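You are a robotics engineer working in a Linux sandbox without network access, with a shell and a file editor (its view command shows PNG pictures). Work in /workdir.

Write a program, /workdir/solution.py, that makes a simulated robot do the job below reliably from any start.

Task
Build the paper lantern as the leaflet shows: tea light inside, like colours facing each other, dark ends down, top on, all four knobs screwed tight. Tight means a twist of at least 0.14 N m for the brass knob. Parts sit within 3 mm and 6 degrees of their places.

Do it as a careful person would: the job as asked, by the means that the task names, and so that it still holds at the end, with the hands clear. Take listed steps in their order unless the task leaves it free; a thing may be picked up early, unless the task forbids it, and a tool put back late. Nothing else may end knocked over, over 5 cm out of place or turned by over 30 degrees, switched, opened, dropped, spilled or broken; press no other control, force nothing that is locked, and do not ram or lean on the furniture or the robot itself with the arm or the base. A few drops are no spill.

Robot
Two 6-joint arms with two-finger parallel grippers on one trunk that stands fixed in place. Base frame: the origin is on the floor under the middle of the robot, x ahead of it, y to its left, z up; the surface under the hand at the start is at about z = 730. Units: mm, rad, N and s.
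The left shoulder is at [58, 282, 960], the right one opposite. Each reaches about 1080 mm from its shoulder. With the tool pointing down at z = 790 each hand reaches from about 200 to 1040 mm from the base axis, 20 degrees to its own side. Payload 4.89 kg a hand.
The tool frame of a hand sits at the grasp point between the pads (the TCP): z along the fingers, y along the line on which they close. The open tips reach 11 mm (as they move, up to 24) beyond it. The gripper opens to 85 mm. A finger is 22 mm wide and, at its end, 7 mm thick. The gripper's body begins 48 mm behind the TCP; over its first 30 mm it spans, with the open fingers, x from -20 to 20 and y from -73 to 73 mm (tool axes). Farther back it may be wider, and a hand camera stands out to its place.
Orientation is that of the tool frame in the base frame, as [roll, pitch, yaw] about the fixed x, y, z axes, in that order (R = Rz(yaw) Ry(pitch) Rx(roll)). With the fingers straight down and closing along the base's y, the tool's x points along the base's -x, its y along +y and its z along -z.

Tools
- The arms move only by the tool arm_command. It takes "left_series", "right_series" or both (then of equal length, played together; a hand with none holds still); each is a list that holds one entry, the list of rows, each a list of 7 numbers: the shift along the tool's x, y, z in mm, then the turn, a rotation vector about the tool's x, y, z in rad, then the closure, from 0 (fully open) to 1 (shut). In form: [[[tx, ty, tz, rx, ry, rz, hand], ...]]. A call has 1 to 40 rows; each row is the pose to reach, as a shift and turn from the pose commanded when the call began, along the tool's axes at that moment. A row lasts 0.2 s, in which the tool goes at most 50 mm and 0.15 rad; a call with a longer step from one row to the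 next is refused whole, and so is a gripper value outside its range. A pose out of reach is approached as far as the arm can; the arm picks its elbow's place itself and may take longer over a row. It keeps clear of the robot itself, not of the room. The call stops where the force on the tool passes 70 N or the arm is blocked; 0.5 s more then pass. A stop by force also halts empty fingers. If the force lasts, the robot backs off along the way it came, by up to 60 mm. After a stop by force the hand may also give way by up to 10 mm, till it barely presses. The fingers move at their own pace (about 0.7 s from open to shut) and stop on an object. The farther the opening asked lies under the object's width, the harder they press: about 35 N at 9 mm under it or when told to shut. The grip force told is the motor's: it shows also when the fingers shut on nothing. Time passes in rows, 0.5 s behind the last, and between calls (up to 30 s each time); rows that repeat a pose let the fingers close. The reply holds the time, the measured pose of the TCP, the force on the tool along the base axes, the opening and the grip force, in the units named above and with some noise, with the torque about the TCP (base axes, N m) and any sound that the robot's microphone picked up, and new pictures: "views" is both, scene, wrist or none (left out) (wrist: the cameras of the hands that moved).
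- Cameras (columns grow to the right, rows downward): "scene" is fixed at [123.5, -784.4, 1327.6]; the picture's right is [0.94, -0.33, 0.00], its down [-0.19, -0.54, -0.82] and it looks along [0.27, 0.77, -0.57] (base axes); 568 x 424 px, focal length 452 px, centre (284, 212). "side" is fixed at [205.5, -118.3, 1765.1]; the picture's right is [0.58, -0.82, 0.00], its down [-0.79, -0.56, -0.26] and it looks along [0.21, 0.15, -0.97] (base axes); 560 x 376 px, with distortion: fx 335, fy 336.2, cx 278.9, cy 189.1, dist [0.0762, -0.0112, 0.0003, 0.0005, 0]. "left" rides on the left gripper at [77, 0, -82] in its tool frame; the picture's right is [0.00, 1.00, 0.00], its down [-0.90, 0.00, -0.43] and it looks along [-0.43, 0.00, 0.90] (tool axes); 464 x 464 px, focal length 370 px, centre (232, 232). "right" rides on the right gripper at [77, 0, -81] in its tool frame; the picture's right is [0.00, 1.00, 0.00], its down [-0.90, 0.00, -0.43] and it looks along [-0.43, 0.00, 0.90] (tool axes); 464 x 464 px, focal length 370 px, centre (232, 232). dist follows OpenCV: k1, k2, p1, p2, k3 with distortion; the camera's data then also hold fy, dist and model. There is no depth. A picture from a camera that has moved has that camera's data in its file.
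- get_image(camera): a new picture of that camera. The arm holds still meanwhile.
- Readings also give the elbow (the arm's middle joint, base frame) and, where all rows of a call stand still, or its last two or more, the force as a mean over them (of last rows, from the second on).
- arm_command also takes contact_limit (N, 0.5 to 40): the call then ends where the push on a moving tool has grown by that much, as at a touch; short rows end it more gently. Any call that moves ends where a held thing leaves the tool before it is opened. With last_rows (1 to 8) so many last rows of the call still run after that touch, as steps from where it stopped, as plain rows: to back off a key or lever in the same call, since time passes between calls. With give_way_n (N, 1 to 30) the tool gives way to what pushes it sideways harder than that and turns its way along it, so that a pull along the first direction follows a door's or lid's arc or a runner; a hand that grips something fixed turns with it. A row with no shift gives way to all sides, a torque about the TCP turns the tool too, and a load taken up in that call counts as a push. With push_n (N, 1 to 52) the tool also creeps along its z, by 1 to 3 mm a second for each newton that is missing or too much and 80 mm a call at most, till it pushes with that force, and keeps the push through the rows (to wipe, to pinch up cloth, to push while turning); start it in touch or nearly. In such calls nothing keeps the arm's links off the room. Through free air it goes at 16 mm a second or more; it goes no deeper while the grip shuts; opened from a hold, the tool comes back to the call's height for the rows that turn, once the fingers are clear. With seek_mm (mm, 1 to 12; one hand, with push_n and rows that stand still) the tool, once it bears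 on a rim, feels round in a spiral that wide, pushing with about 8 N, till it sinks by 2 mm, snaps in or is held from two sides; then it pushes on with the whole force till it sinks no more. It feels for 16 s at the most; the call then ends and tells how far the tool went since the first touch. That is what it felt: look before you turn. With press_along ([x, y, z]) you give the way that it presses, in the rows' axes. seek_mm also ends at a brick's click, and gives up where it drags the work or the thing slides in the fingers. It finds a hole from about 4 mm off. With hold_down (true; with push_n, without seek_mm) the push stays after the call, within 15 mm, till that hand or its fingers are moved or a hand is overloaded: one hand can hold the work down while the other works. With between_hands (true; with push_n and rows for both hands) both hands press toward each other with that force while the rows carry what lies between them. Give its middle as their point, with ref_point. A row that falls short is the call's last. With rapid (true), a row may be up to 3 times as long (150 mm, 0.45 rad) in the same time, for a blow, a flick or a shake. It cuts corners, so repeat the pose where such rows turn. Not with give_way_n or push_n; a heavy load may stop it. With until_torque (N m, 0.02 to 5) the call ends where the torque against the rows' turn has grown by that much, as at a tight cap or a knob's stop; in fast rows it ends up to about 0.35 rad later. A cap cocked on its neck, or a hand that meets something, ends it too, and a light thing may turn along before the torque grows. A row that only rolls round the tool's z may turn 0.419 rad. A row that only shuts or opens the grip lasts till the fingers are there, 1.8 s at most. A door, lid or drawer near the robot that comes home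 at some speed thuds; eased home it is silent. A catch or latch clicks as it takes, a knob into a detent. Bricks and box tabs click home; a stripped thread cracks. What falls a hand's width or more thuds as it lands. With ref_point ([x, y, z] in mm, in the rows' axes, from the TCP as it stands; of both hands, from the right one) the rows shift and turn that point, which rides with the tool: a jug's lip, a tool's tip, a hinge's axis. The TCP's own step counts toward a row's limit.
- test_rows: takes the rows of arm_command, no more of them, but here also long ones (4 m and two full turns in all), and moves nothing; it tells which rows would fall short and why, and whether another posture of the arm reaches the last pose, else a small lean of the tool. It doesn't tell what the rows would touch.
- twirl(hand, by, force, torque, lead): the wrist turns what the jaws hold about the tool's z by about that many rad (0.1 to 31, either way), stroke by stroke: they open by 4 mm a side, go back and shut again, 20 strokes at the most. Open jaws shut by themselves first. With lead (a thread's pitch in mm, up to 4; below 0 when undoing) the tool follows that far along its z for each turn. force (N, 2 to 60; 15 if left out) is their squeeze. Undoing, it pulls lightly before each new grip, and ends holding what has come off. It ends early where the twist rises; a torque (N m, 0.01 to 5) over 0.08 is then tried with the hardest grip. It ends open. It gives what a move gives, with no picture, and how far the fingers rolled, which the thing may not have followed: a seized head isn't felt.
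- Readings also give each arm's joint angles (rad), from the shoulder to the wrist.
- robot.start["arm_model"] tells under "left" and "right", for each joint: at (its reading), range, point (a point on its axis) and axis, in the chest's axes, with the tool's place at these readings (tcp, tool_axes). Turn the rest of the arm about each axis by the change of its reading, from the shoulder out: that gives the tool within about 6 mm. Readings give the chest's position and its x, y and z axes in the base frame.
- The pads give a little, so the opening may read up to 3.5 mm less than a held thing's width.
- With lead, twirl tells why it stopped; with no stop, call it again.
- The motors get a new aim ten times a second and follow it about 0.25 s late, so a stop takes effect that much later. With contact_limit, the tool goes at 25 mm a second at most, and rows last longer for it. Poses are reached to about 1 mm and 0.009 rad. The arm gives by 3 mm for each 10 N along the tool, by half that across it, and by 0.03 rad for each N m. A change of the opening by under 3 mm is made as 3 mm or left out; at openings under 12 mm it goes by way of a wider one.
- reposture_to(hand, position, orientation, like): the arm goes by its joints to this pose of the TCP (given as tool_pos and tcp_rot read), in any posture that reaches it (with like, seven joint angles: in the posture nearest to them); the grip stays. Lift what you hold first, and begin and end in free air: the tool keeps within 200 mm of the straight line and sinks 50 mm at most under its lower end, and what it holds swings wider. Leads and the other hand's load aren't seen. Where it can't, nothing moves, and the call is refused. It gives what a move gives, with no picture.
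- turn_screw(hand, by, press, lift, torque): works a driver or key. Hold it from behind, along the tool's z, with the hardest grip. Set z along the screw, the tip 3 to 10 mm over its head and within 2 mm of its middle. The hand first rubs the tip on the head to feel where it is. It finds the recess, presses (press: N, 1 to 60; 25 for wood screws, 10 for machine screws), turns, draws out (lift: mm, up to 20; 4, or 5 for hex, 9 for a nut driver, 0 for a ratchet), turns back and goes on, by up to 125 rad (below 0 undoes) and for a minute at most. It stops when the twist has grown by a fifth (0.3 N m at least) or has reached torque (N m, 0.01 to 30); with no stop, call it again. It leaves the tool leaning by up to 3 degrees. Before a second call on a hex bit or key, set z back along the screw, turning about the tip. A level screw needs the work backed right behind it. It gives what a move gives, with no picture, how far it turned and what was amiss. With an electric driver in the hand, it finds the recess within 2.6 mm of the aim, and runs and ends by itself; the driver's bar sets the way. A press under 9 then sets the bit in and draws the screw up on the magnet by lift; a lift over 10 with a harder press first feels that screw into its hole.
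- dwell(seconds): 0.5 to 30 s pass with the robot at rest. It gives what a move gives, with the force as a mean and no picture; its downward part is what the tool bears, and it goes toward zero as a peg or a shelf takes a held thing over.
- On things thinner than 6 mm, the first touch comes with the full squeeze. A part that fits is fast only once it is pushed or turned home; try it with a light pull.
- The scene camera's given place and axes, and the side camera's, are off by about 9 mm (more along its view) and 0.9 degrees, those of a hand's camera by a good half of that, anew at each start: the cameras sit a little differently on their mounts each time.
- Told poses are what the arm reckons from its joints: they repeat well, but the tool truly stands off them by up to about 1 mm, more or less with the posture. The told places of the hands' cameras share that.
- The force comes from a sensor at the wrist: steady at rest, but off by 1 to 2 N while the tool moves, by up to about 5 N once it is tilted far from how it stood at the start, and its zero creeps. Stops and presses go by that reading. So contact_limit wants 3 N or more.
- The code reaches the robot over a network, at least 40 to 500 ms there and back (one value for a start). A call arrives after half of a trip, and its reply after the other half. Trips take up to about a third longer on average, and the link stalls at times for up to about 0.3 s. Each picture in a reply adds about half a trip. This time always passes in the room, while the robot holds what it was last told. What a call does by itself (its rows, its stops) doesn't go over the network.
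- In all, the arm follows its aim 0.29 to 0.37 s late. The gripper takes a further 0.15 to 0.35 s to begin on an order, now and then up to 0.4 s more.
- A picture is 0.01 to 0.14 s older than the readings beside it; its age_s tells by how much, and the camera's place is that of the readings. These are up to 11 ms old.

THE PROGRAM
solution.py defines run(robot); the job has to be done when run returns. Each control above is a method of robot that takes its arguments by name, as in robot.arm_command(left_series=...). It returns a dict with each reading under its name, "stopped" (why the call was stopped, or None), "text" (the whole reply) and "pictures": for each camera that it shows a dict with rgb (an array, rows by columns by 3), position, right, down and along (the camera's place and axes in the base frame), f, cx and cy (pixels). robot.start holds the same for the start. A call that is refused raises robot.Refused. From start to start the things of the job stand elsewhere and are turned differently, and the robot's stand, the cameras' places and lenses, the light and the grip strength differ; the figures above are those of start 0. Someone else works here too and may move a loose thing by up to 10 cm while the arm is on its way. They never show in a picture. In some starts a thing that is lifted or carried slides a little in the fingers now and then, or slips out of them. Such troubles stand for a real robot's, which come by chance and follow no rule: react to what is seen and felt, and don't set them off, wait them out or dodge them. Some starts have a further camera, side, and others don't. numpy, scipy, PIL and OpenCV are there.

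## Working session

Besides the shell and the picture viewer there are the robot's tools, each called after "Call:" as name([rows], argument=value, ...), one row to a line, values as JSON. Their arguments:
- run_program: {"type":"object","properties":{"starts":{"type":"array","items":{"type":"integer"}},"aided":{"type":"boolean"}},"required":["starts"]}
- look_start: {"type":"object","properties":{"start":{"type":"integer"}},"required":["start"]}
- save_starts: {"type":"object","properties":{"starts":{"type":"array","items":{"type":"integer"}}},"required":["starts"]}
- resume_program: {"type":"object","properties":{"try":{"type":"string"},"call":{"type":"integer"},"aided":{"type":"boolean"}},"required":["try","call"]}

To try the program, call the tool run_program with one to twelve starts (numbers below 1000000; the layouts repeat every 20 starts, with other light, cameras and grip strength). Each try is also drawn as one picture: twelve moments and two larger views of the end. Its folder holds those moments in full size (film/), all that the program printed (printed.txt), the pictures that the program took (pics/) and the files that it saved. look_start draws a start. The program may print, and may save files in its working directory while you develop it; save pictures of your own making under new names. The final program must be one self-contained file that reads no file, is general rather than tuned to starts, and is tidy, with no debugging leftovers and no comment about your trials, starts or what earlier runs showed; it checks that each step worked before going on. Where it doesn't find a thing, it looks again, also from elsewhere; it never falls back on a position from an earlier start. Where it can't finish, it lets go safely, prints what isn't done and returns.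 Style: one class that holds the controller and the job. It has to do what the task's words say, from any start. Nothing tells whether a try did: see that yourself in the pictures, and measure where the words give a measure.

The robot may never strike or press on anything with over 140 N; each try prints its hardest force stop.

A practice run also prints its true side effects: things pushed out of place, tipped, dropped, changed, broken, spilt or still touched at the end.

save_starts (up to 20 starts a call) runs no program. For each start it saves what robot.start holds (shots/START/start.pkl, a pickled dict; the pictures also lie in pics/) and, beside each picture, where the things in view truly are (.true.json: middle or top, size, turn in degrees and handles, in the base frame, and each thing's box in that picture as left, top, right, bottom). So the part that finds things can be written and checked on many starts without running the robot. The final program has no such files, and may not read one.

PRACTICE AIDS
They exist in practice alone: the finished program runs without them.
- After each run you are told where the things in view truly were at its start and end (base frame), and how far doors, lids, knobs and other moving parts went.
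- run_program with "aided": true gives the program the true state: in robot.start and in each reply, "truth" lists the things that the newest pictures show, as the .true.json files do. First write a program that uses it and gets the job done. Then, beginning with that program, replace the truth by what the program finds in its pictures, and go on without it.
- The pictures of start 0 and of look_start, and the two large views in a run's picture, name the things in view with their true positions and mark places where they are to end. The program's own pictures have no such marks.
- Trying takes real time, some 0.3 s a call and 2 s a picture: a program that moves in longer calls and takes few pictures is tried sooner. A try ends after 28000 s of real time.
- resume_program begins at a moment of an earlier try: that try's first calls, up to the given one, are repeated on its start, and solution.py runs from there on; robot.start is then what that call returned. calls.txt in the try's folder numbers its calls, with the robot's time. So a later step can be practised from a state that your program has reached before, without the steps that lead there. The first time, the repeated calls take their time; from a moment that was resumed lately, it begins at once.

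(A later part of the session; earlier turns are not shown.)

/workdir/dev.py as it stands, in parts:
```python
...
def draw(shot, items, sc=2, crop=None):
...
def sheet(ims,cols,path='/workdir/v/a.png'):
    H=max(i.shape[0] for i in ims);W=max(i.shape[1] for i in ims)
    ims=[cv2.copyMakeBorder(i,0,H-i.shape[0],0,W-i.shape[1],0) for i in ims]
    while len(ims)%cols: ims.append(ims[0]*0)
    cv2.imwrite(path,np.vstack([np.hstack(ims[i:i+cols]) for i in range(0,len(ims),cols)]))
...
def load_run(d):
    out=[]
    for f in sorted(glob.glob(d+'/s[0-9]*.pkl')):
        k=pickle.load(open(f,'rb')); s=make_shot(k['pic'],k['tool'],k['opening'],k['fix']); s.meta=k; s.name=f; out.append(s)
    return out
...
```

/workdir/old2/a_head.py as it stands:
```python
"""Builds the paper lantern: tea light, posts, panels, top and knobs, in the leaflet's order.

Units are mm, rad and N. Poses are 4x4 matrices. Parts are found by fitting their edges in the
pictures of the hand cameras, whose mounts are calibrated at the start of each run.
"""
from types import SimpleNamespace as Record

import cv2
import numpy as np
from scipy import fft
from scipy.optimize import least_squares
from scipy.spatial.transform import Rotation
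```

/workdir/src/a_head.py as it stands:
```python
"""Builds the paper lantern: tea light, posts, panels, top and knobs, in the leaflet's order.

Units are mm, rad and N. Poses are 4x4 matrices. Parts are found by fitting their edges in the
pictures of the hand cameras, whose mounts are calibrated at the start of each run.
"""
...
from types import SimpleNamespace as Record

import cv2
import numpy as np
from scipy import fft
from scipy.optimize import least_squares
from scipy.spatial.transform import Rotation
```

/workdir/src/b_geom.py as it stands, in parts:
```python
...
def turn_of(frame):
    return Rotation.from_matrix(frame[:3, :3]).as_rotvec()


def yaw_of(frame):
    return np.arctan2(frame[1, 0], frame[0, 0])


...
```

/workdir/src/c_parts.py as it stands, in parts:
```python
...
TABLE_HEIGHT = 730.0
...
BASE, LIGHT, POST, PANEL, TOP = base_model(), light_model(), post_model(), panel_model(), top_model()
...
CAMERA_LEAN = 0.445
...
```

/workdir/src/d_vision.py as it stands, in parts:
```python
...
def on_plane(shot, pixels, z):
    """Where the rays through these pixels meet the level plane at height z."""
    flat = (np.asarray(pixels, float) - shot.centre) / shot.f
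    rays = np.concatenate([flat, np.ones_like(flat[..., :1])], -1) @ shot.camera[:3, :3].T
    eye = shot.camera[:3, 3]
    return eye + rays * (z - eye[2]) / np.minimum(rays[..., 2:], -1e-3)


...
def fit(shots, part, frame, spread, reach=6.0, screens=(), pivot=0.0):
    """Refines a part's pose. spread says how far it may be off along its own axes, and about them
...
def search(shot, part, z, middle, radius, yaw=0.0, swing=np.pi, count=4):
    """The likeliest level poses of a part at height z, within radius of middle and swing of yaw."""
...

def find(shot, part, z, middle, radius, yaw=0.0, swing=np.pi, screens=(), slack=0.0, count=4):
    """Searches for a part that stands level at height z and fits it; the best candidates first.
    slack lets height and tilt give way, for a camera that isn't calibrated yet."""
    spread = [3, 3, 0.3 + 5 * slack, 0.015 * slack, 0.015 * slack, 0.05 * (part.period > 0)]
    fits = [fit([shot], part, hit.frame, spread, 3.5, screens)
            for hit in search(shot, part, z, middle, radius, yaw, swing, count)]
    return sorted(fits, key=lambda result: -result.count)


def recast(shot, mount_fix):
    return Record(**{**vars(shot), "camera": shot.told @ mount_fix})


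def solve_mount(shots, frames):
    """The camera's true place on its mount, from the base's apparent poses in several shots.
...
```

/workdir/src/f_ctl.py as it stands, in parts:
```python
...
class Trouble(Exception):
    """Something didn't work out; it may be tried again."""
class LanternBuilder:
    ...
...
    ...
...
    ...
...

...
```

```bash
        height = max(self.clear_height(start), self.clear_height(goal))
        up, over = (at_height(tool, max(height, tool[2, 3])) for tool in (start, goal))
        halfway = hand_down(*(up[:3, 3] + over[:3, 3]) / 2, (hand_yaw(up) + hand_yaw(over)) / 2,
                            (hand_lean(up) + hand_lean(over)) / 2)
        return [up, halfway, over, goal]

    def can_reach(self, goal):
        return "every row is in reach" in self.robot.test_rows(**self.series(self.route(goal)))["text"]

    def travel(self, goal):
        if not self.drive(*self.route(goal), rest=2):
            raise Trouble("the arm was stopped on its way")

    def park(self):
        self.travel(self.PARKED[self.arm.hand])

    def use(self, hand):
        if hand != self.arm.hand:
            self.park()
            self.arm = self.arms[hand]
            if self.lantern is not None:
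                self.lantern = at_height(self.lantern, self.arm.table)

    def load(self, tool):
        return solids_of(self.held.part, tool @ self.held.frame) if self.held else []

    # ---------------------------------------------------------------------------------- seeing

    def shoot(self):
        picture = self.robot.get_image(camera=self.arm.hand)["pictures"][self.arm.hand]
        return make_shot(picture, self.tool(), self.opening(), self.arm.mount_fix)

    def look(self, target, height, yaw=0.0, lean=CAMERA_LEAN):
        """A picture of target from above, with the lean nearest to the given one that the arm reaches."""
        for change in (0, -0.2, 0.2, -0.45, 0.4, -0.7):
            tool = viewpoint(np.asarray(target, float), height, yaw, lean + change)
            if self.can_reach(tool):
                self.travel(tool)
                return self.shoot()
        raise Trouble("the camera doesn't reach the place")

    def survey(self, near):
        """Pictures of the table from high up: above near first, then all over."""
        if not self.held:
            self.arm.closure = 0.0
        own_side = 1 if self.arm.hand == "left" else -1
        places = sorted(self.OUTLOOKS, key=lambda place: length(np.subtract(place, near[:2])))
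        for x, y in [near[:2], *places]:
            if y * own_side > -250:
                try:
                    yield self.look((x, y, self.arm.table), self.SURVEY_HEIGHT)
                except Trouble:
                    continue

    def scan(self, shot, part, z, **options):
        """The fits of a level part anywhere in a picture, the best first."""
        middle = on_plane(shot, shot.centre, z)
        return find(shot, part, z, middle, 0.65 * length(middle - shot.camera[:3, 3]), **options)

    def calibrate(self):
        """Finds the base, and from several views of it the camera's true mount and the table's height."""
        near = (500, 0) if self.lantern is None else self.lantern[:2, 3]
        for shot in self.survey(near):
            fits = [result for result in self.scan(shot, BASE, self.arm.table, slack=1) if result.count > 150]
            if fits and fits[0].support > 0.7:
                break
        else:
            raise Trouble("the base wasn't found")
        rough, shots, frames = fits[0].frame, [], []
        for yaw, lean, y, height in ((0, CAMERA_LEAN, 0, 965), (1.5, 0, 0, 960), (0, 0, 70, 960),
                                     (0, -0.3, 0, 940), (0, 0, -70, 960), (-1.5, 0, 0, 960)):
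            shots.append(self.look(rough[:3, 3] + (0, y, 50), height, yaw, lean))
            fits = find(shots[-1], BASE, self.arm.table, rough[:3, 3], 25, yaw_of(rough), 0.08, slack=1, count=2)
            if not fits or fits[0].support < 0.5:
                raise Trouble("the base was lost from view")
            frames.append(fits[0].frame)
        mount_fix, base, supports = solve_mount(shots, frames)
        if min(supports) < 0.65:
            raise Trouble("the views of the base disagree")
        self.arm.mount_fix, self.arm.table, self.lantern = mount_fix, base[2, 3], base

    def sight_lantern(self, shot):
        """Refines the lantern's pose. Tells whether it is about where it was."""
        screens = self.load(shot.tool)
        whole = fit([shot], assembly(self.built), self.lantern, [3, 3, 0, 0, 0, 0.03], 8, screens)
        if whole.support < 0.5:
            return False
        screens += self.lantern_solids(whole.frame)[1:]
        self.lantern = fit([shot], BASE, whole.frame, [0.5, 0.5, 0, 0, 0, 0.006], 2.5, screens).frame
        return True

    def find_lantern(self):
        for shot in self.survey(self.lantern[:3, 3]):
            fits = self.scan(shot, assembly(self.built), self.arm.table, yaw=yaw_of(self.lantern),
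                             screens=self.load(shot.tool))
            if fits and fits[0].support > 0.55:
                self.lantern = upright(*fits[0].frame[:2, 3], self.arm.table, yaw_of(fits[0].frame))
                return
        raise Trouble("the lantern wasn't found")

    def lantern_solids(self, frame=None):
        return solids_of(assembly(self.built), self.lantern if frame is None else frame)

    def spot_rack(self, shot):
        yaw = -np.pi / 2 if self.rack is None else yaw_of(self.rack)
        fits = self.scan(shot, FULL_RACK, self.arm.table, yaw=yaw)
        if not fits or fits[0].support < (0.6 if self.rack is None else 0.35):
            return False
        self.rack = fits[0].frame
        return True

    def read_rack(self):
        """Finds the rack and tells its panels' colours apart, in a view that shows their like faces."""
        if not any(map(self.spot_rack, self.survey(self.lantern[:2, 3] + (0, 220)))):
            raise Trouble("the panel rack wasn't found")
        shot = self.look(self.rack[:3, 3] + (0, 0, 80), 990, wrap(yaw_of(self.rack) + np.pi / 2, np.pi), -0.05)
        if not self.spot_rack(shot):
            raise Trouble("the panel rack was lost from view")
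        tints = np.array([panel_tint(shot, self.rack @ slot, solids_of(FULL_RACK, self.rack)) for slot in RACK_SLOTS])
        if not np.diff(np.sort(tints))[1] > 0.03 or np.isnan(tints).any():
            raise Trouble("the panels' colours aren't clear")
        self.slot_colours = dict(enumerate(np.where(tints > np.median(tints), "orange", "pink")))
        self.note(shot, PANEL)

    def spot(self, shot, part):
        """The loose parts of one kind that a picture shows."""
        table = self.arm.table
        if part is KNOB:
            frames = [shift(*middle) @ shift(z=-KNOB.waist) for middle in brass_spots(shot, table + KNOB.waist)]
        elif part is PANEL:
            slots = self.slot_colours if self.spot_rack(shot) else {}
            fits = {slot: settle([shot], PANEL, self.rack @ RACK_SLOTS[slot]) for slot in slots}
            return [Record(part=PANEL, frame=self.rack @ RACK_SLOTS[slot], colour=slots[slot], slot=slot)
                    for slot in slots if fits[slot].support > 0.5]
        else:
            fits = self.scan(shot, part, table + BOARD_HEIGHT * (part in (LIGHT, POST)), count=4 + 12 * (part is POST))
            frames = [result.frame for result in fits if result.support > 0.6 and result.count > 0.4 * len(part.marks)]
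        things = []
        for frame in frames:
            if self.in_view(shot, part, frame) and all(length((frame - t.frame)[:3, 3]) > 15 for t in things):
                things.append(Record(part=part, frame=frame, colour=None))
        return things

    def in_view(self, shot, part, frame):
        """Whether a place is in the picture, beside the lantern and not hidden by it."""
        middle = apply(frame, [(0, 0, part.height / 2)])
        tall = 22 if len(self.built) < 3 else WALL_HEIGHT + 30
        return visible(shot, middle, [(self.lantern, np.array([block(68, 68, -5, tall)]))], 15)[0]

    def note(self, shot, part):
        """Brings the list of loose things up to date for one kind of part; gives those that were seen."""
        seen = self.spot(shot, part)
        self.things = seen + [thing for thing in self.things if thing.part is not part or not (
            self.in_view(shot, part, thing.frame) or any(length((thing.frame - s.frame)[:3, 3]) < 15 for s in seen))]
        return seen

    def take_stock(self):
        """Notes the holder and what stands on it and around it."""
        for shot in self.survey(self.lantern[:2, 3] + (20, -230)):
            for part in (HOLDER, LIGHT, POST, KNOB):
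                self.note(shot, part)
            holders, posts = self.known(HOLDER), self.known(POST)
            if holders and posts:
                if apply(inverse(holders[0].frame), posts[0].frame[:3, 3])[1] < 0:
                    holders[0].frame = holders[0].frame @ spin(z=np.pi)
                return
        raise Trouble("the holder with the posts wasn't found")

    def known(self, part, colour=None):
        things = [thing for thing in self.things if thing.part is part and thing.colour == colour]
        return sorted(things, key=lambda thing: length((thing.frame - self.lantern)[:2, 3]))

    def locate(self, step, near):
        """A step's part and a picture of it from close above; it is sought all over if it isn't where it was."""
        survey = self.survey(near)
        for _ in range(20):
            things = self.known(step.part, step.colour)
            if not things:
                shot = next(survey, None)
                if shot is None:
                    break
                self.note(shot, step.part)
                continue
            middle = apply(things[0].frame, (0, 0, step.part.height))
            self.things.remove(things[0])
            try:
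                shot = self.look(middle, max(middle[2] + 150, self.arm.table + 220))
            except Trouble:
                continue
            for thing in self.note(shot, step.part):
                if thing.colour == step.colour and length(thing.frame[:2, 3] - middle[:2]) < 25:
                    return thing, shot
        raise Trouble(f"no {step.part.name} was found")

    def sight_load(self, shot):
        """Measures how the part sits in the fingers."""
        part = self.held.part
        spread = [2, 0.4, 2, 0.005, 0.03 * (part is not LIGHT), 0.005 * (part.period > 0)]
        result = fit([shot], part, shot.tool @ self.held.frame, spread, 5.5, pivot=part.grip - 14)
        self.held.frame = inverse(shot.tool) @ result.frame
        return result

    # --------------------------------------------------------------------------------- picking

    def obstacles(self, but):
        """Points on all that the hand has to keep clear of. The room beyond the parts isn't known."""
        things = [thing for thing in self.things if thing is not but]
        solids = [solid for thing in things for solid in solids_of(thing.part, thing.frame)]
        far = max(self.lantern[0, 3] + 150, but.frame[0, 3]) + 45
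        beyond = [(far + 0.35 * z, y, self.arm.table + z) for y in range(-600, 601, 20) for z in range(0, 280, 20)]
        return np.vstack([skin([*self.lantern_solids(), *solids], 6), beyond])

    def clearance(self, tool, part, points):
        """The least distance, up to 15 mm, from the opened hand to the points or the table."""
        blocks = hand_blocks(part.width + 18)
        near = points[length(points - tool[:3, 3]) < 360]
        return min(gap(tool, blocks, near), 15.0)

    def plan_grasp(self, thing, points):
        """The tool pose that takes a standing part from straight above with the most room, if there is one."""
        part, frame = thing.part, thing.frame
        yaws = yaw_of(frame) + np.arange(-4, 5) * part.period if part.period else np.arange(-9, 10) * np.pi / 12
        tools = [hand_down(*apply(frame, (0, 0, part.grip)), yaw) for yaw in yaws if abs(yaw) < self.MAX_YAW]
        rooms = [self.clearance(tool, part, points) for tool in tools]
        for k in np.argsort([2 * abs(hand_yaw(tool)) - room for tool, room in zip(tools, rooms)])[:4]:
            if rooms[k] > 0.5 and self.can_reach(tools[k]):
                return Record(tool=tools[k], rest=None)
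        return None

    def leaning_grasp(self, thing, yaw, lean):
        """The tool pose that takes a part by its waist, as deep as the pads' corners stay off the ground."""
        middle = apply(thing.frame, (0, 0, thing.part.waist))
        ground = middle[2] - (thing.part.waist if abs(thing.frame[2, 2]) > 0.5 else thing.part.width / 2)
        return middle, ground

    def plan_transfer(self, thing, points):
        """A grasp, and a pose that sets the part down in the middle of the holder, turned up if it can be."""
        part, frame = thing.part, thing.frame
        middle = apply(frame, (0, 0, part.waist))
        holder = self.known(HOLDER)[0].frame
        lying = abs(frame[2, 2]) < 0.5
        heading = np.arctan2(frame[1, 2], frame[0, 2])
        circle_yaws = np.arange(-9, 10) * np.pi / 12
        yaws = [yaw for yaw in heading + np.arange(-2, 3) * np.pi if abs(yaw) < self.MAX_YAW] if lying else circle_yaws
        over = part.width / 2 if lying else min(part.waist, part.height - part.waist) if frame[2, 2] < 0 else part.waist
        plans = []
        for yaw in yaws:
            slant = np.arctan2(frame[:2, 2] @ (np.cos(yaw), np.sin(yaw)), frame[2, 2])
            for turn in {np.clip(slant, -np.pi / 2, np.pi / 2).round(2), 0.0}:
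                for lean in np.arange(-0.7, 0.91, 0.1):
                    if -0.71 < lean - turn < 0.91 and abs(turn) + abs(lean) + lying > 0.05:
                        cost = 3 * abs(slant - turn) + lean ** 2 + (lean - turn - 0.1) ** 2 + 0.1 * abs(yaw)
                        plans.append((cost, yaw, lean, turn, slant - turn))
        for _, yaw, lean, turn, left in sorted(plans):
            under = part.waist if abs(left) < 0.5 else part.width / 2
            bite = min(8.0, *((height - 1.5 - FINGER_HALF_WIDTH * abs(np.sin(angle))) / np.cos(angle)
                              for height, angle in ((over, lean), (under, lean - turn))))
            back = shift(z=bite - tip_depth(part.width))
            tool = hand_down(*middle, yaw, lean) @ back
            if bite < 0.5 or self.clearance(tool, part, points[points[:, 2] > middle[2] - over + 3]) < 3 \
                    or not self.can_reach(tool):
                continue
            rests = [hand_down(*apply(holder, (x, 0, BOARD_HEIGHT + under)), rest_yaw, lean - turn) @ back
                     for x in (0, -40, 40) for rest_yaw in circle_yaws[3:-3:3]]
            raised = points[points[:, 2] > holder[2, 3] + BOARD_HEIGHT + 3]
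            rests.sort(key=lambda rest: 2 * abs(hand_yaw(rest)) - self.clearance(rest, part, raised))
            for rest in rests[:5]:
                if self.clearance(rest, part, raised) > 3 and self.can_reach(rest):
                    return Record(tool=tool, rest=rest)
        raise Trouble(f"there is no way to take the {part.name}")

    def close_in(self, thing, shot):
        """Hovers over a part and measures it again. Gives the plan for taking it."""
        part = thing.part
        points = self.obstacles(thing)
        self.arm.closure = 1 - (part.width + 18) / FULL_OPENING
        for _ in range(4):
            plan = (stands(thing.frame) and self.plan_grasp(thing, points)) or self.plan_transfer(thing, points)
            self.travel(shift(z=self.HOVER) @ plan.tool)
            seen = examine([shot, self.shoot()], part, thing.frame)
            if seen.support < 0.45:
                raise Trouble(f"the {part.name} is no longer where it was")
            change, thing.frame = seen.frame @ inverse(thing.frame), seen.frame
            if length(turn_of(change)) < 0.3:
                head = apply(change, plan.tool[:3, 3])
                plan.tool = hand_down(*head, hand_yaw(plan.tool) + yaw_of(change), hand_lean(plan.tool))
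                return plan
        raise Trouble(f"it isn't clear how the {part.name} lies")

    def pick(self, thing, tool):
        part = thing.part
        self.drive(shift(z=32) @ tool, step=15)
        if not self.feel(tool, 5, step=5) and self.tool()[2, 3] > tool[2, 3] + 2.5:
            raise Trouble(f"the fingers met something on the way to the {part.name}")
        self.grip(0)
        if not -min(3.5, part.width / 2) < self.opening() - part.width < 3:
            raise Trouble(f"the fingers didn't close on the {part.name}")
        frame = upright(*thing.frame[:3, 3], hand_yaw(tool)) if stands(thing.frame) else thing.frame
        self.held = Record(part=part, frame=inverse(self.tool()) @ frame, origin=tool)
        self.things.remove(thing)
        for limit in (8, 15):
            if self.feel(shift(z=36) @ tool, limit, step=5):
                return
        raise Trouble(f"the {part.name} is stuck")

    def release(self):
        width, self.held = self.opening(), None
        self.grip(width + 12)
        self.drive(shift(z=self.HOVER) @ self.arm.aim, step=10, rest=2)

    def set_down(self, tool):
        self.travel(shift(z=self.HOVER) @ tool)
        self.feel(shift(z=4) @ tool, 4, step=5)
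        self.feel(shift(z=-8) @ self.arm.aim, 3)
        thing = Record(part=self.held.part, frame=self.tool() @ self.held.frame, colour=None)
        self.release()
        return thing

    def fetch(self, step):
        """Takes a step's part from straight above; one that can't be taken so is first put where it can."""
        for _ in range(5):
            thing, shot = self.locate(step, self.arm.aim[:3, 3] if step.tries else self.lantern[:3, 3] + step.near)
            plan = self.close_in(thing, shot)
            self.pick(thing, plan.tool)
            if plan.rest is None:
                return thing
            self.things.append(self.set_down(plan.rest))
        raise Trouble(f"the {step.part.name} couldn't be stood up")

    # --------------------------------------------------------------------------------- mounting

    def tool_for(self, frame):
        return frame @ inverse(self.held.frame)

    def height_over(self, seat):
        return (self.tool() @ self.held.frame)[2, 3] - seat[2, 3]

    def seat_of(self, step):
        """A step's seat, turned among its like turns so that the camera is near the robot's side."""
        seat = self.lantern @ step.seat
        return seat @ spin(z=wrap(yaw_of(seat) + 0.3, step.part.period or np.pi / 2) - 0.3 - yaw_of(seat))

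    def line_up(self, step):
        """Brings the part over its seat and measures both. Gives the picture."""
        for _ in range(3):
            seat = self.seat_of(step)
            inward = np.sign(apply(inverse(seat), self.lantern[:3, 3])[1])
            self.travel(self.tool_for(seat @ shift(*np.multiply(step.part.peek, (1, inward, 1)))))
            shot = self.shoot()
            self.sight_load(shot)
            if self.sight_lantern(shot):
                return shot
            self.find_lantern()
        raise Trouble("the seat isn't in view")

    def poise(self, frame):
        """Brings the held part to a pose, and corrects once if the arm ends beside it."""
        self.drive(self.tool_for(frame), step=15, rest=1)
        error = self.tool_for(frame) @ inverse(self.tool())
        if length((apply(error, frame[:3, 3]) - frame[:3, 3])[:2]) > 0.7:
            self.drive(shift(z=3) @ error @ self.arm.aim, error @ self.arm.aim, step=1.5, rest=1, contact_limit=3)

    def enter_rods(self, step, radius):
        """Lowers a part onto the tips of its rods, feeling around within radius. Gives the seat if it went on."""
        for angle in [None, *np.arange(6 * (radius > 0)) * np.pi / 3]:
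            seat = self.seat_of(step) @ (shift() if angle is None else shift(radius * np.cos(angle), radius * np.sin(angle)))
            tips = at_height(seat, self.arm.table + ROD_HEIGHT)
            self.poise(shift(z=4) @ tips)
            self.feel(shift(z=-12) @ self.arm.aim, 6)
            if self.height_over(tips) < -3:
                return seat
            self.drive(self.tool_for(shift(z=4) @ tips), step=3)
        return None

    def groove_mouth(self, step, shot):
        """The middle between the heads of the two grooves that take a panel, each post as it really stands."""
        seat, grooves = self.seat_of(step), []
        for x in (50, -50):
            post = seat @ shift(x, 0, SOCKET_FLOOR - BASE_HEIGHT)
            others = [solid for solid in self.lantern_solids() if length((solid[0] - post)[:3, 3]) > 5]
            post = fit([shot], POST, post, [0.7, 0.7, 0.5, 0.003, 0.003, 0.05], 3.5, others + self.load(shot.tool)).frame
            grooves.append(apply(post, (-np.sign(x) * 7.4, 0, POST_HEIGHT)))
        across = grooves[0] - grooves[1]
        return upright(*np.mean(grooves, axis=0)[:2], self.arm.table + WALL_HEIGHT, np.arctan2(across[1], across[0]))

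    def enter_grooves(self, step, shot):
        """Lowers a panel into its grooves, one corner first, so that each corner can be felt in by itself."""
        mouth, offsets = self.groove_mouth(step, shot), np.zeros(2)
        nudges = [iter((0.6, -0.6, 1.2, -1.2)) for _ in offsets]

        def panel(z, tilt=0.0):
            return mouth @ upright(0, offsets.mean(), z, (offsets[0] - offsets[1]) / 88) @ spin(y=tilt)

        while not np.isnan(offsets).any():
            self.poise(panel(5, 0.045))
            entered = self.feel(shift(z=-11) @ self.arm.aim, 3)
            corners = apply(inverse(mouth) @ self.tool() @ self.held.frame, [(44, 0, 0), (-44, 0, 0)])
            if entered:
                offsets[:] = corners[:, 1]
                self.feel(self.tool_for(panel(-10)), 5)
                return panel(BASE_HEIGHT - WALL_HEIGHT)
            self.drive(shift(z=11) @ self.arm.aim, step=3)
            stuck = int(corners[0, 2] < -2)
            offsets[0] = corners[0, 1]
            offsets[stuck] = next(nudges[stuck], np.nan)
        return None

    def slide_home(self, seat):
        """Slides the held part down until it bears on its seat."""
        for limit in (5, 7, 9):
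            if self.height_over(seat) > 8:
                self.feel(self.tool_for(shift(z=6) @ seat), limit, step=4)
        for limit in (4, 8):
            self.feel(at_height(self.arm.aim, self.tool_for(seat)[2, 3] - 5), limit)
            if self.height_over(seat) < 2.5:
                return
        if self.height_over(seat) > 6:
            raise Trouble(f"the {self.held.part.name} jams above its seat")

    def screw_tight(self):
        """Turns a knob until the twist rises, and once more to see that it stays."""
        self.held = None
        for _ in range(8):
            self.reply = self.robot.twirl(hand=self.arm.hand, by=31, lead=THREAD_PITCH, torque=self.TIGHT)
            self.arm.aim = self.tool()
            if "rose to the torque" in (self.reply["stopped"] or "") and abs(self.reply["fingers rolled"]) < 1:
                return
        raise Trouble("the knob doesn't come tight")

    def mount(self, step):
        part = step.part
        for radius in (0, 1.2, 2.2):
            shot = self.line_up(step)
            if part is LIGHT:
                seat = self.seat_of(step)
                self.poise(shift(z=14) @ seat)
            else:
                seat = self.enter_grooves(step, shot) if part is PANEL else self.enter_rods(step, radius)
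            if seat is not None:
                break
        else:
            raise Trouble(f"the {part.name} doesn't go in")
        if part is KNOB:
            self.screw_tight()
        else:
            self.slide_home(seat)
        self.release()

    def is_seated(self, step, shot):
        """Whether the picture shows the step's part down on its seat."""
        part, seat = step.part, self.seat_of(step)
        spread = [0.6, 0.6, 4, 0.005, 0.005, 0.04 * (part.period > 0)]
        result = fit([shot], part, seat, spread, 5.5, self.lantern_solids())
        return result.support > 0.45 and abs(result.values[2]) < 3.5

    # ---------------------------------------------------------------------------------- the job

    def let_go(self):
        """Puts back what the hand holds, and opens and lifts it."""
        if self.held:
            self.drive(at_height(self.arm.aim, max(self.arm.aim[2, 3], self.clear_height(self.arm.aim))), step=5)
            self.set_down(self.held.origin)
        elif self.tool()[2, 3] < self.clear_height(self.tool()):
            self.release()

    def persist(self, action, *arguments):
        for remaining in reversed(range(self.TRIES)):
            try:
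                return action(*arguments)
            except Trouble as trouble:
                print(f"{trouble}; {'trying again' if remaining else 'giving up'}")
                with suppress(Trouble):
                    self.let_go()
                if not remaining:
                    raise

    def carry_out(self, step):
        step.tries += 1
        thing = self.fetch(step)
        self.mount(step)
        if not self.is_seated(step, self.shoot()):
            print(f"the {step.part.name} isn't seen on its seat")
        self.built.append((step.part, step.seat))
        if step.part is PANEL:
            del self.slot_colours[thing.slot]

    def build(self):
        steps = leaflet()
        for step in steps:
            step.tries, step.near = -1, np.array({TOP.name: (170, 20, 0), PANEL.name: (0, 220, 0)}.get(step.part.name, (20, -230, 0)))
        try:
            self.use("left")
            self.persist(self.calibrate)
            self.persist(self.read_rack)
            self.use("right")
            self.persist(self.calibrate)
            self.persist(self.take_stock)
            while steps:
                self.use(steps[0].hand)
                self.persist(self.carry_out, steps[0])
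                steps.pop(0)
            print("The lantern is built.")
        except Trouble:
            print("Not done:", ", ".join(step.part.name for step in steps))
        self.park()


def run(robot):
    LanternBuilder(robot).build()
E
sed -i 's/^from types import SimpleNamespace as Record/from contextlib import suppress\nfrom types import SimpleNamespace as Record/' src/a_head.py
python3 - <<'E'
p='/workdir/src/c_parts.py'; s=open(p).read()
s=s.replace('period=np.pi, name="post holder")','period=np.pi, name="post holder", height=BOARD_HEIGHT)')
open(p,'w').write(s)
p='/workdir/src/f_ctl.py'; s=open(p).read()
a=s.index('    def leaning_grasp'); b=s.index('    def plan_transfer'); s=s[:a]+s[b:]
open(p,'w').write(s)
E
cat > devtail.py <<'E'

import pickle as _pk, traceback as _tb
np.set_printoptions(precision=2, suppress=True, linewidth=200)
_log = open('log.txt', 'w')
def L(*a):
    print(*a, file=_log); _log.flush()
_fit = fit
class Dev(LanternBuilder):
    n_shot = 0
    def where(self):
        return '/'.join(f.name for f in _tb.extract_stack()[:-2] if f.name in vars(LanternBuilder) and f.name not in ('build','persist','carry_out','drive','feel'))
    def shoot(self):
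        hand=self.arm.hand
        r = self.robot.get_image(camera=hand); picture = r["pictures"][hand]
        self.truth = r.get('truth')
        _pk.dump(dict(pic=picture, tool=self.tool(), opening=self.opening(), fix=self.arm.mount_fix, hand=hand, tag=self.where(), truth=self.truth,
                      lantern=self.lantern, nbuilt=len(self.built), table=self.arm.table, held=self.held and (self.held.part.name, self.held.frame)), open(f's{self.n_shot:03d}.pkl','wb'))
        L(f'  shot {self.n_shot} {self.where()} t={self.reply["t"]}', self.tool()[:3,3], f'{hand_yaw(self.tool()):.2f} {hand_lean(self.tool()):.2f}')
        self.n_shot += 1
        return make_shot(picture, self.tool(), self.opening(), self.arm.mount_fix)
    def drive(self, *g, **k):
        try: return super().drive(*g, **k)
        finally:
            r=self.reply; h=self.arm.hand
            if r['stopped'] or r.get('heard') or 'out of reach' in r['text']:
                L(f'    stop {self.where()} t={r["t"]}', self.tool()[:3,3], 'goal', g[-1][:3,3], 'F', r[h+'_contact_force'], 'w', self.opening(), (r['stopped'] or 'REACH?')[14:80], r.get('heard') or '')
    def carry_out(self, step):
        L('STEP', step.part.name, step.colour, 't', self.reply['t'])
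        try: return super().carry_out(step)
        except Trouble as t:
            L('TROUBLE', t); raise
    def sight_load(self, shot):
        before=self.held.frame
        r = super().sight_load(shot); d=inverse(before)@self.held.frame
        L('    load', d[:3,3], 1000*turn_of(d), f'sup {r.support:.2f}'); return r
    def sight_lantern(self, shot):
        before=self.lantern; r = super().sight_lantern(shot); d=inverse(before)@self.lantern
        L('    lantern', r, d[:2,3], round(1000*yaw_of(d),1), f'sup {support(shot, assembly(self.built), self.lantern, self.load(shot.tool)):.2f}'); return r
    def pick(self, thing, tool):
        L('    pick', thing.frame[:3,3], 'axis', thing.frame[:3,2], 'tool', tool[:3,3], f'{hand_yaw(tool):.2f} {hand_lean(tool):.2f}'); super().pick(thing, tool)
        L('    picked w', self.opening())
    def slide_home(self, seat):
        super().slide_home(seat); L(f'    home {self.height_over(seat):.1f}')
    def screw_tight(self):
        z=self.tool()[2,3]; h=self.held.frame; super().screw_tight(); L(f'    screwed from {z:.1f} foot', (self.tool()@h)[2,3]-self.arm.table, self.reply['fingers rolled'], 't', self.reply['t'])
    def is_seated(self, step, shot):
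        global fit
        def f(*a, **k):
            r=_fit(*a,**k); L('    seated', r.values[:3], f'sup {r.support:.2f} n {r.count:.0f}'); return r
        fit=f
        try: return super().is_seated(step, shot)
        finally: fit=_fit
_examine=examine
def examine(shots, part, frame):
    r=_examine(shots, part, frame); L('    examine', r.frame[:3,3]-frame[:3,3], 'axis', r.frame[:3,2], f'sup {r.support:.2f}', [round(float(support(s,part,r.frame)),2) for s in shots]); return r
def run(robot):
    Dev(robot).build()
E
cat > mk.sh <<'E'
#!/bin/bash
cd /workdir
if [ "$1" = final ]; then cat src/[a-f]_*.py > solution.py; else cat src/[a-f]_*.py devtail.py > solution.py; fi
python3 -m py_compile solution.py && wc -l solution.py
E
chmod +x mk.sh; ./mk.sh; python3 -c "
from dev import *
print(hand_lean(hand_down(0,0,0,1,.3)), hand_yaw(hand_down(0,0,0,1,.3)))"; grep -n "test_rows" ex*.py | head -3
```

```text
1278 solution.py
0.2999999999999997 1.0
ex2.py:51:            r=robot.test_rows(right_series=[[list(map(float,row))]])
```

Call:
run_program(starts=[21,22], aided=true)

```text
start 21: the program ran to its end; ended at 190 s after 119 calls; force stops 0; side effects: none; picture: runs/014_start21/film.png
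truly, at the start (base frame, mm): lantern base middle [435.0, -3.0, 802.0], turned -92.0 degrees; battery tea light middle [431.0, -233.0, 756.0], turned -89.0 degrees; grooved post middle [495.0, -157.0, 793.0], turned -89.0 degrees; grooved post middle [496.0, -207.0, 793.0], turned -89.0 degrees; grooved post middle [496.0, -257.0, 793.0], turned -89.0 degrees; grooved post middle [497.0, -307.0, 793.0], turned -89.0 degrees; orange paper panel middle [379.0, 227.0, 790.0], turned -91.0 degrees; pink paper panel middle [424.0, 226.0, 790.0], turned -91.0 degrees; orange paper panel middle [469.0, 225.0, 790.0], turned -91.0 degrees; pink paper panel middle [514.0, 224.0, 790.0], turned -91.0 degrees; lantern top middle [602.0, 61.0, 753.0], turned -90.0 degrees; brass knob middle [368.0, -159.0, 749.0], turned -89.0 degrees; brass knob middle [389.0, -396.0, 741.0], turned -53.0 degrees; brass knob middle [298.0, -231.0, 741.0], turned 128.0 degrees; brass knob middle [491.0, -396.0, 741.0], turned 92.0 degrees; panel holder middle [447.0, 225.0, 748.0], turned -91.0 degrees
truly, at the end (base frame, mm): lantern base middle [435.0, -3.0, 802.0], turned -92.0 degrees; battery tea light middle [431.0, -233.0, 756.0], turned -89.0 degrees; grooved post middle [495.0, -157.0, 793.0], turned -89.0 degrees; grooved post middle [496.0, -207.0, 793.0], turned -89.0 degrees; grooved post middle [496.0, -257.0, 793.0], turned -89.0 degrees; grooved post middle [497.0, -307.0, 793.0], turned -89.0 degrees; orange paper panel middle [379.0, 227.0, 790.0], turned -91.0 degrees; pink paper panel middle [424.0, 226.0, 790.0], turned -91.0 degrees; orange paper panel middle [469.0, 225.0, 790.0], turned -91.0 degrees; pink paper panel middle [514.0, 224.0, 790.0], turned -91.0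 degrees; lantern top middle [602.0, 61.0, 753.0], turned -90.0 degrees; brass knob middle [368.0, -159.0, 749.0], turned -89.0 degrees; brass knob middle [389.0, -396.0, 741.0], turned -53.0 degrees; brass knob middle [298.0, -231.0, 741.0], turned 128.0 degrees; brass knob middle [491.0, -396.0, 741.0], turned 92.0 degrees; orange t-shirt middle [651.0, 603.0, 766.0], its own corners (two of the hem, then the upper outer ends) [[655.0, 524.0, 735.0], [647.0, 596.0, 735.0], [749.0, 652.0, 735.0], [574.0, 548.0, 735.0]], the middle of its top edge [674.0, 687.0, 739.0], 21% lying open
the views of the base disagree; trying again
the base was lost from view; trying again
the views of the base disagree; trying again
the views of the base disagree; trying again
the views of the base disagree; trying again
the base was lost from view; giving up
Not done: tea light, post, post, post, post, panel, panel, panel, panel, top, knob, knob, knob, knob

start 22: the program crashed; ended at 72 s after 53 calls; force stops 0; side effects: none; picture: runs/014_start22/film.png
truly, at the start (base frame, mm): lantern base middle [428.0, -4.0, 802.0], turned -105.0 degrees; battery tea light middle [437.0, -230.0, 756.0], turned -90.0 degrees; grooved post middle [502.0, -155.0, 793.0], turned -90.0 degrees; grooved post middle [502.0, -205.0, 793.0], turned -90.0 degrees; grooved post middle [502.0, -255.0, 793.0], turned -90.0 degrees; grooved post middle [502.0, -305.0, 793.0], turned -90.0 degrees; orange paper panel middle [376.0, 270.0, 790.0], turned -98.0 degrees; pink paper panel middle [420.0, 264.0, 790.0], turned -98.0 degrees; orange paper panel middle [465.0, 257.0, 790.0], turned -98.0 degrees; pink paper panel middle [509.0, 251.0, 790.0], turned -98.0 degrees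; lantern top middle [617.0, 79.0, 753.0], turned -96.0 degrees; brass knob middle [375.0, -155.0, 749.0], turned -90.0 degrees; brass knob middle [304.0, -273.0, 741.0], turned 97.0 degrees; brass knob middle [576.0, -240.0, 741.0], turned 60.0 degrees; brass knob middle [357.0, -383.0, 741.0], turned -13.0 degrees; post holder middle [440.0, -230.0, 749.0], turned -90.0 degrees
truly, at the end (base frame, mm): lantern base middle [428.0, -4.0, 802.0], turned -105.0 degrees; battery tea light middle [437.0, -230.0, 756.0], turned -90.0 degrees; grooved post middle [502.0, -155.0, 793.0], turned -90.0 degrees; grooved post middle [502.0, -205.0, 793.0], turned -90.0 degrees; grooved post middle [502.0, -255.0, 793.0], turned -90.0 degrees; grooved post middle [502.0, -305.0, 793.0], turned -90.0 degrees; orange paper panel middle [376.0, 270.0, 790.0], turned -98.0 degrees; pink paper panel middle [420.0, 264.0, 790.0], turned -98.0 degrees; orange paper panel middle [465.0, 257.0, 790.0], turned -98.0 degrees; pink paper panel middle [509.0, 251.0, 790.0], turned -98.0 degrees; lantern top middle [617.0, 79.0, 753.0], turned -96.0 degrees; brass knob middle [375.0, -155.0, 749.0], turned -90.0 degrees; brass knob middle [304.0, -273.0, 741.0], turned 97.0 degrees; brass knob middle [576.0, -240.0, 741.0], turned 60.0 degrees; brass knob middle [357.0, -383.0, 741.0], turned -13.0 degrees; post holder middle [440.0, -230.0, 749.0], turned -90.0 degrees
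Traceback (most recent call last):
  File "solution.py", line 1278, in run
    Dev(robot).build()
    ~~~~~~~~~~~~~~~~^^
  File "solution.py", line 1209, in build
    self.persist(self.take_stock)
    ~~~~~~~~~~~~^^^^^^^^^^^^^^^^^
  File "solution.py", line 1181, in persist
    return action(*arguments)
  File "solution.py", line 879, in take_stock
    self.note(shot, part)
    ~~~~~~~~~^^^^^^^^^^^^
  File "solution.py", line 870, in note
    seen = self.spot(shot, part)
  File "solution.py", line 854, in spot
    fits = self.scan(shot, part, table + BOARD_HEIGHT * (part in (LIGHT, POST)), count=4 + 12 * (part is POST))
                                                         ^^^^^^^^^^^^^^^^^^^^^
ValueError: operands could not be broadcast together with shapes (48,6) (336,6)
```

```bash
cd /workdir && ls runs/014_start21 | grep -v '^s0' ; head -12 runs/014_start21/log.txt; cat > g15.py <<'E'
from dev import *
S=load_run('runs/014_start21')
for o in (0,):
    sv=S[o]; B=find(sv,BASE,730,sv.camera[:3,3],300,slack=1); print([(round(float(b.support),2),int(b.count)) for b in B]); B=B[0].frame
    sh=S[o+1:o+7]; R=[find(s,BASE,730,B[:3,3],25,yaw_of(B),0.08,slack=1,count=2)[0] for s in sh]
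    print([(round(float(r.support),2),r.frame[:3,3]) for r in R])
    fix,base,sup=solve_mount(sh,[r.frame for r in R]); print(fix[:3,3],turn_of(fix),base[:3,3],sup)
    sheet([draw(recast(s,fix),[(BASE,base)],1) for s in sh],3)
E
python3 g15.py
```

```text
calls.txt
film
film.png
log.txt
pics
printed.txt
solution.py
  shot 0 calibrate/survey/look t=6.3 [ 534.     0.4 1089.5] -0.00 0.44
  shot 1 calibrate/look t=11.4 [471.4   2.6 964.9] -0.00 0.44
  shot 2 calibrate/look t=16.7 [434.2 -51.4 960. ] 1.50 0.00
  shot 3 calibrate/look t=22.1 [383.8  72.8 960.1] -0.00 0.00
  shot 4 calibrate/look t=25.8 [324.3   3.2 940.5] 0.00 -0.30
  shot 5 calibrate/look t=29.5 [383.7 -66.9 959.8] 0.00 -0.00
  shot 6 calibrate/look t=34.7 [433.9  56.8 959.8] -1.50 -0.00
  shot 7 calibrate/survey/look t=40.3 [ 534.2    0.3 1090.4] 0.00 0.44
  shot 8 calibrate/look t=44.6 [472.    2.8 965. ] 0.00 0.44
  shot 9 calibrate/look t=49.8 [434.3 -50.6 959.9] 1.50 -0.00
  shot 10 calibrate/look t=55.0 [384.2  72.9 959.7] -0.00 -0.00
  shot 11 calibrate/look t=58.7 [324.7   3.1 940.4] 0.00 -0.30
[(0.96, 319), (0.4, 144), (0.37, 130), (0.35, 124)]
[(0.55, array([434.456,   5.014, 731.323])), (0.97, array([431.374,   4.716, 720.159])), (0.53, array([435.529,   7.302, 729.993])), (0.96, array([443.626,   2.166, 722.756])), (0.38, array([437.063,  -0.899, 726.076])), (0.51, array([436.672,  -1.41 , 730.529]))]
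[ 1.031  1.122 -3.616] [ 0.008 -0.013  0.004] [433.884   0.262 729.576] [np.float32(0.50792193), np.float32(0.52198833), np.float32(0.43747905), np.float32(0.5366181), np.float32(0.3587683), np.float32(0.5042749)]
```

View /workdir/v/a.png

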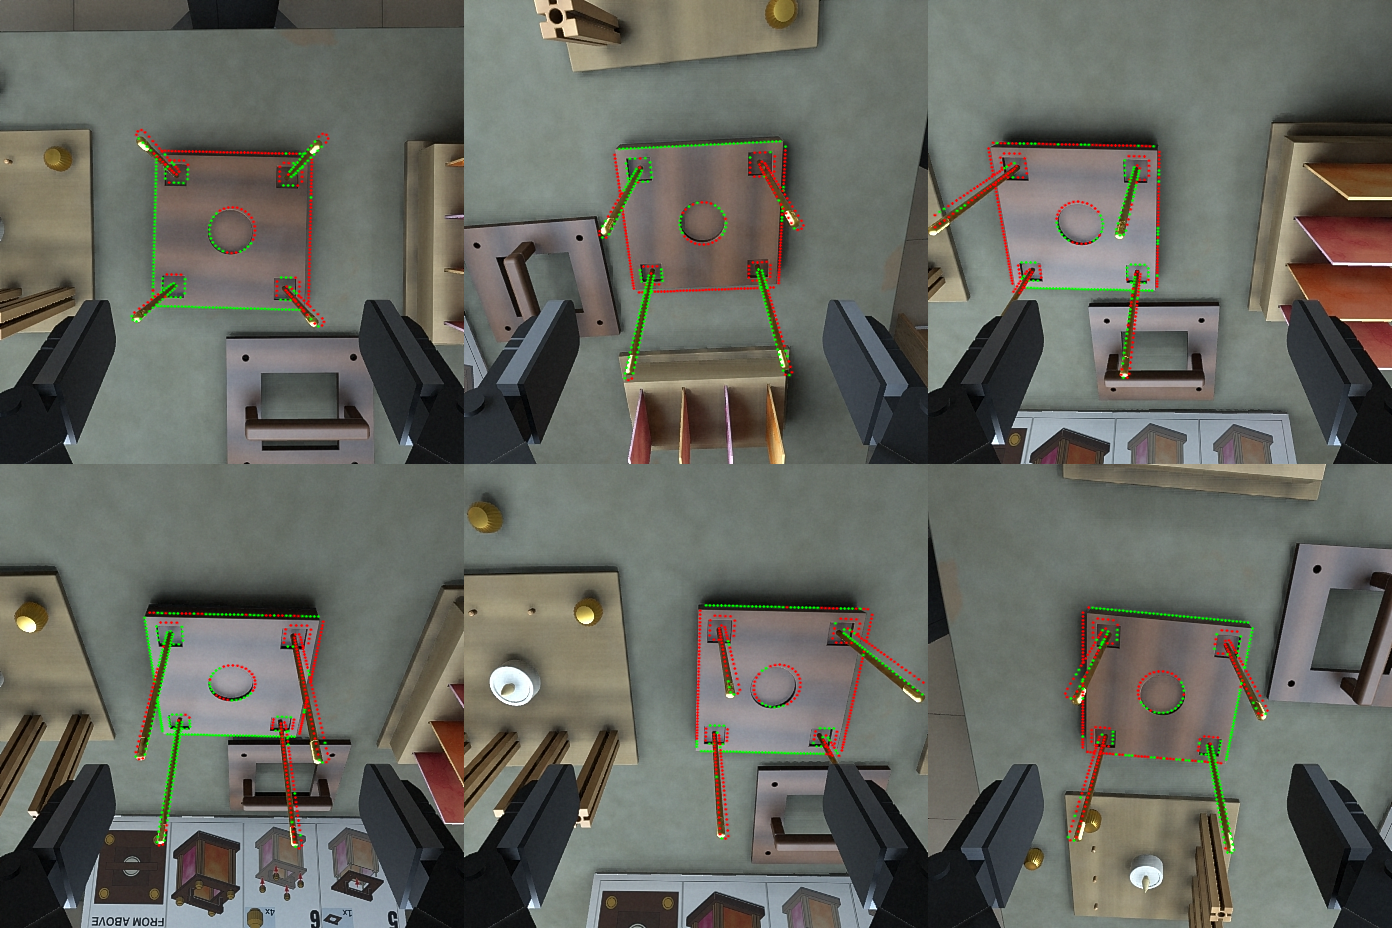

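```bash
cd /workdir && python3 - <<'E'
p='src/d_vision.py'; s=open(p).read()
a=s.index('def find(shot'); b=s.index('def recast')
s=s[:a]+'''def find(shot, part, z, middle, radius, yaw=0.0, swing=np.pi, screens=(), count=4):
    """Searches for a part that stands level at height z and fits it; the best candidates first."""
    fits = [fit([shot], part, hit.frame, [3, 3, 0.3, 0, 0, 0.05 * (part.period > 0)], 3.5, screens)
            for hit in search(shot, part, z, middle, radius, yaw, swing, count)]
    return sorted(fits, key=lambda result: -result.count)


def find_base(shot, middle, radius, yaw=0.0, swing=np.pi):
    """The base as a camera that isn't calibrated yet sees it: at another height, and tilted."""
    spread = [3, 3, 6, 0.015, 0.015, 0.05]
    fits = [fit([shot], BASE, hit.frame, spread, 5.5)
            for rise in (-12, 0, 12) for hit in search(shot, BASE, TABLE_HEIGHT + rise, middle, radius, yaw, swing, 2)]
    best = max(fits, key=lambda result: result.count, default=None)
    best = best and fit([shot], BASE, best.frame, spread, 3.5)
    return best.frame if best and best.support > 0.7 and best.count > 150 else None


'''+s[b:]
open(p,'w').write(s)
p='src/f_ctl.py'; s=open(p).read()
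a=s.index('        for shot in self.survey(near):\n            fits = [result for result in self.scan(shot, BASE'); b=s.index('        mount_fix, base, supports')
s=s[:a]+'''        for shot in self.survey(near):
            rough = find_base(shot, on_plane(shot, shot.centre, TABLE_HEIGHT), 280)
            if rough is not None:
                break
        else:
            raise Trouble("the base wasn't found")
        shots, frames = [], []
        for yaw, lean, y, height in ((0, CAMERA_LEAN, 0, 965), (1.5, 0, 0, 960), (0, 0, 70, 960),
                                     (0, -0.3, 0, 940), (0, 0, -70, 960), (-1.5, 0, 0, 960)):
            shots.append(self.look((rough[0, 3], rough[1, 3] + y, TABLE_HEIGHT + 50), height, yaw, lean))
            frames.append(find_base(shots[-1], rough[:3, 3], 35, yaw_of(rough), 0.08))
            if frames[-1] is None:
                raise Trouble("the base was lost from view")
'''+s[b:]
open(p,'w').write(s)
p='src/a_head.py'; s=open(p).read()
s=s.replace("from types import SimpleNamespace as Record\n","from types import SimpleNamespace\n")
s=s.rstrip('\n')+'''


class Record(SimpleNamespace):
    """Named values; two records are equal only if they are the same one."""
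    __eq__, __ne__, __hash__ = object.__eq__, object.__ne__, object.__hash__

'''
open(p,'w').write(s)
E
cat > g15.py <<'E'
from dev import *
for d,os_ in [('runs/014_start21',(0,)),('runs/014_start22',(0,))]+[(f'runs/012_start{k}',(0,9)) for k in (0,2,3,4,5,6,7,8)]:
  S=[recast(s,np.eye(4)) for s in load_run(d)]
  for o in os_:
    t0=time.time()
    sv=S[o]; B=find_base(sv,on_plane(sv,sv.centre,730),280)
    sh=S[o+1:o+7]; R=[find_base(s,B[:3,3],35,yaw_of(B),0.08) for s in sh]
    fix,base,sup=solve_mount(sh,R); print(d[-8:],fix[:3,3],turn_of(fix),base[:3,3],np.array(sup),round(time.time()-t0,1))
E
python3 g15.py; ./mk.sh
```

```text
_start21 [ -0.07    0.364 -11.019] [ 0.008 -0.012  0.005] [434.857  -2.065 728.808] [0.981 0.969 0.973 0.958 0.973 0.964] 2.4
_start22 [-5.782  4.879  7.866] [-0.003  0.01  -0.008] [428.116  -5.085 729.047] [0.963 0.948 0.968 0.955 0.954 0.939] 2.2
2_start0 [3.691 0.617 2.081] [ 0.004 -0.014  0.006] [368.872 -23.84  729.765] [0.906 0.956 0.974 0.959 0.971 0.969] 2.2
2_start0 [-1.128  0.801  0.74 ] [ 0.006  0.002 -0.003] [368.284 -23.521 727.986] [0.953 0.968 0.976 0.917 0.954 0.961] 2.3
2_start2 [-2.633 -1.793  2.585] [ 0.004 -0.005 -0.01 ] [427.121  -3.745 729.747] [0.939 0.936 0.931 0.937 0.918 0.91 ] 2.3
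2_start2 [ 1.693  0.168 -7.68 ] [ 0.009 -0.009 -0.001] [427.568  -4.781 728.647] [0.96  0.97  0.97  0.956 0.955 0.945] 2.3
2_start3 [ 1.229  1.614 -7.422] [-0.005 -0.002 -0.001] [469.604 -64.877 729.138] [0.962 0.958 0.95  0.948 0.94  0.967] 2.2
2_start3 [-0.41  -1.58  -4.703] [-0.006  0.006 -0.006] [469.762 -64.542 728.999] [0.939 0.956 0.934 0.936 0.929 0.939] 2.2
2_start4 [2.562 0.901 8.557] [0.004 0.009 0.005] [463.861  73.815 728.566] [0.958 0.972 0.968 0.931 0.97  0.938] 2.3
2_start4 [ 3.502 -2.933 -4.008] [0.009 0.    0.001] [462.661  74.562 728.91 ] [0.934 0.967 0.955 0.948 0.949 0.942] 2.3
2_start5 [-4.088 -0.537 -3.166] [ 0.011 -0.004  0.005] [518.438 -45.042 729.872] [0.937 0.97  0.962 0.956 0.959 0.945] 2.2
2_start5 [-3.411 -0.837  6.224] [ 0.004 -0.001  0.003] [518.342 -44.949 728.592] [0.924 0.974 0.961 0.947 0.949 0.952] 2.3
2_start6 [ 0.291  1.599 -5.249] [0.004 0.007 0.   ] [384.195 -63.284 729.434] [0.963 0.948 0.96  0.941 0.965 0.95 ] 2.3
2_start6 [-0.026 -2.173 -0.939] [ 0.005  0.007 -0.   ] [383.949 -63.594 728.84 ] [0.945 0.93  0.947 0.908 0.92  0.951] 2.3
2_start7 [ 3.008  0.695 -1.145] [0.001 0.    0.   ] [519.099   0.084 729.019] [0.965 0.982 0.963 0.954 0.969 0.968] 2.3
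2_start7 [ 2.758 -3.555 -8.14 ] [0.001 0.002 0.01 ] [519.961   1.122 728.761] [0.939 0.979 0.948 0.948 0.967 0.953] 2.3
2_start8 [-6.366  3.06   5.98 ] [ 0.011 -0.006  0.008] [433.853  32.357 729.116] [0.974 0.977 0.968 0.956 0.975 0.965] 2.2
2_start8 [-5.428 -2.639  8.178] [-0.003  0.011  0.001] [433.303  32.823 728.634] [0.917 0.911 0.926 0.9   0.913 0.894] 2.2
1290 solution.py
```

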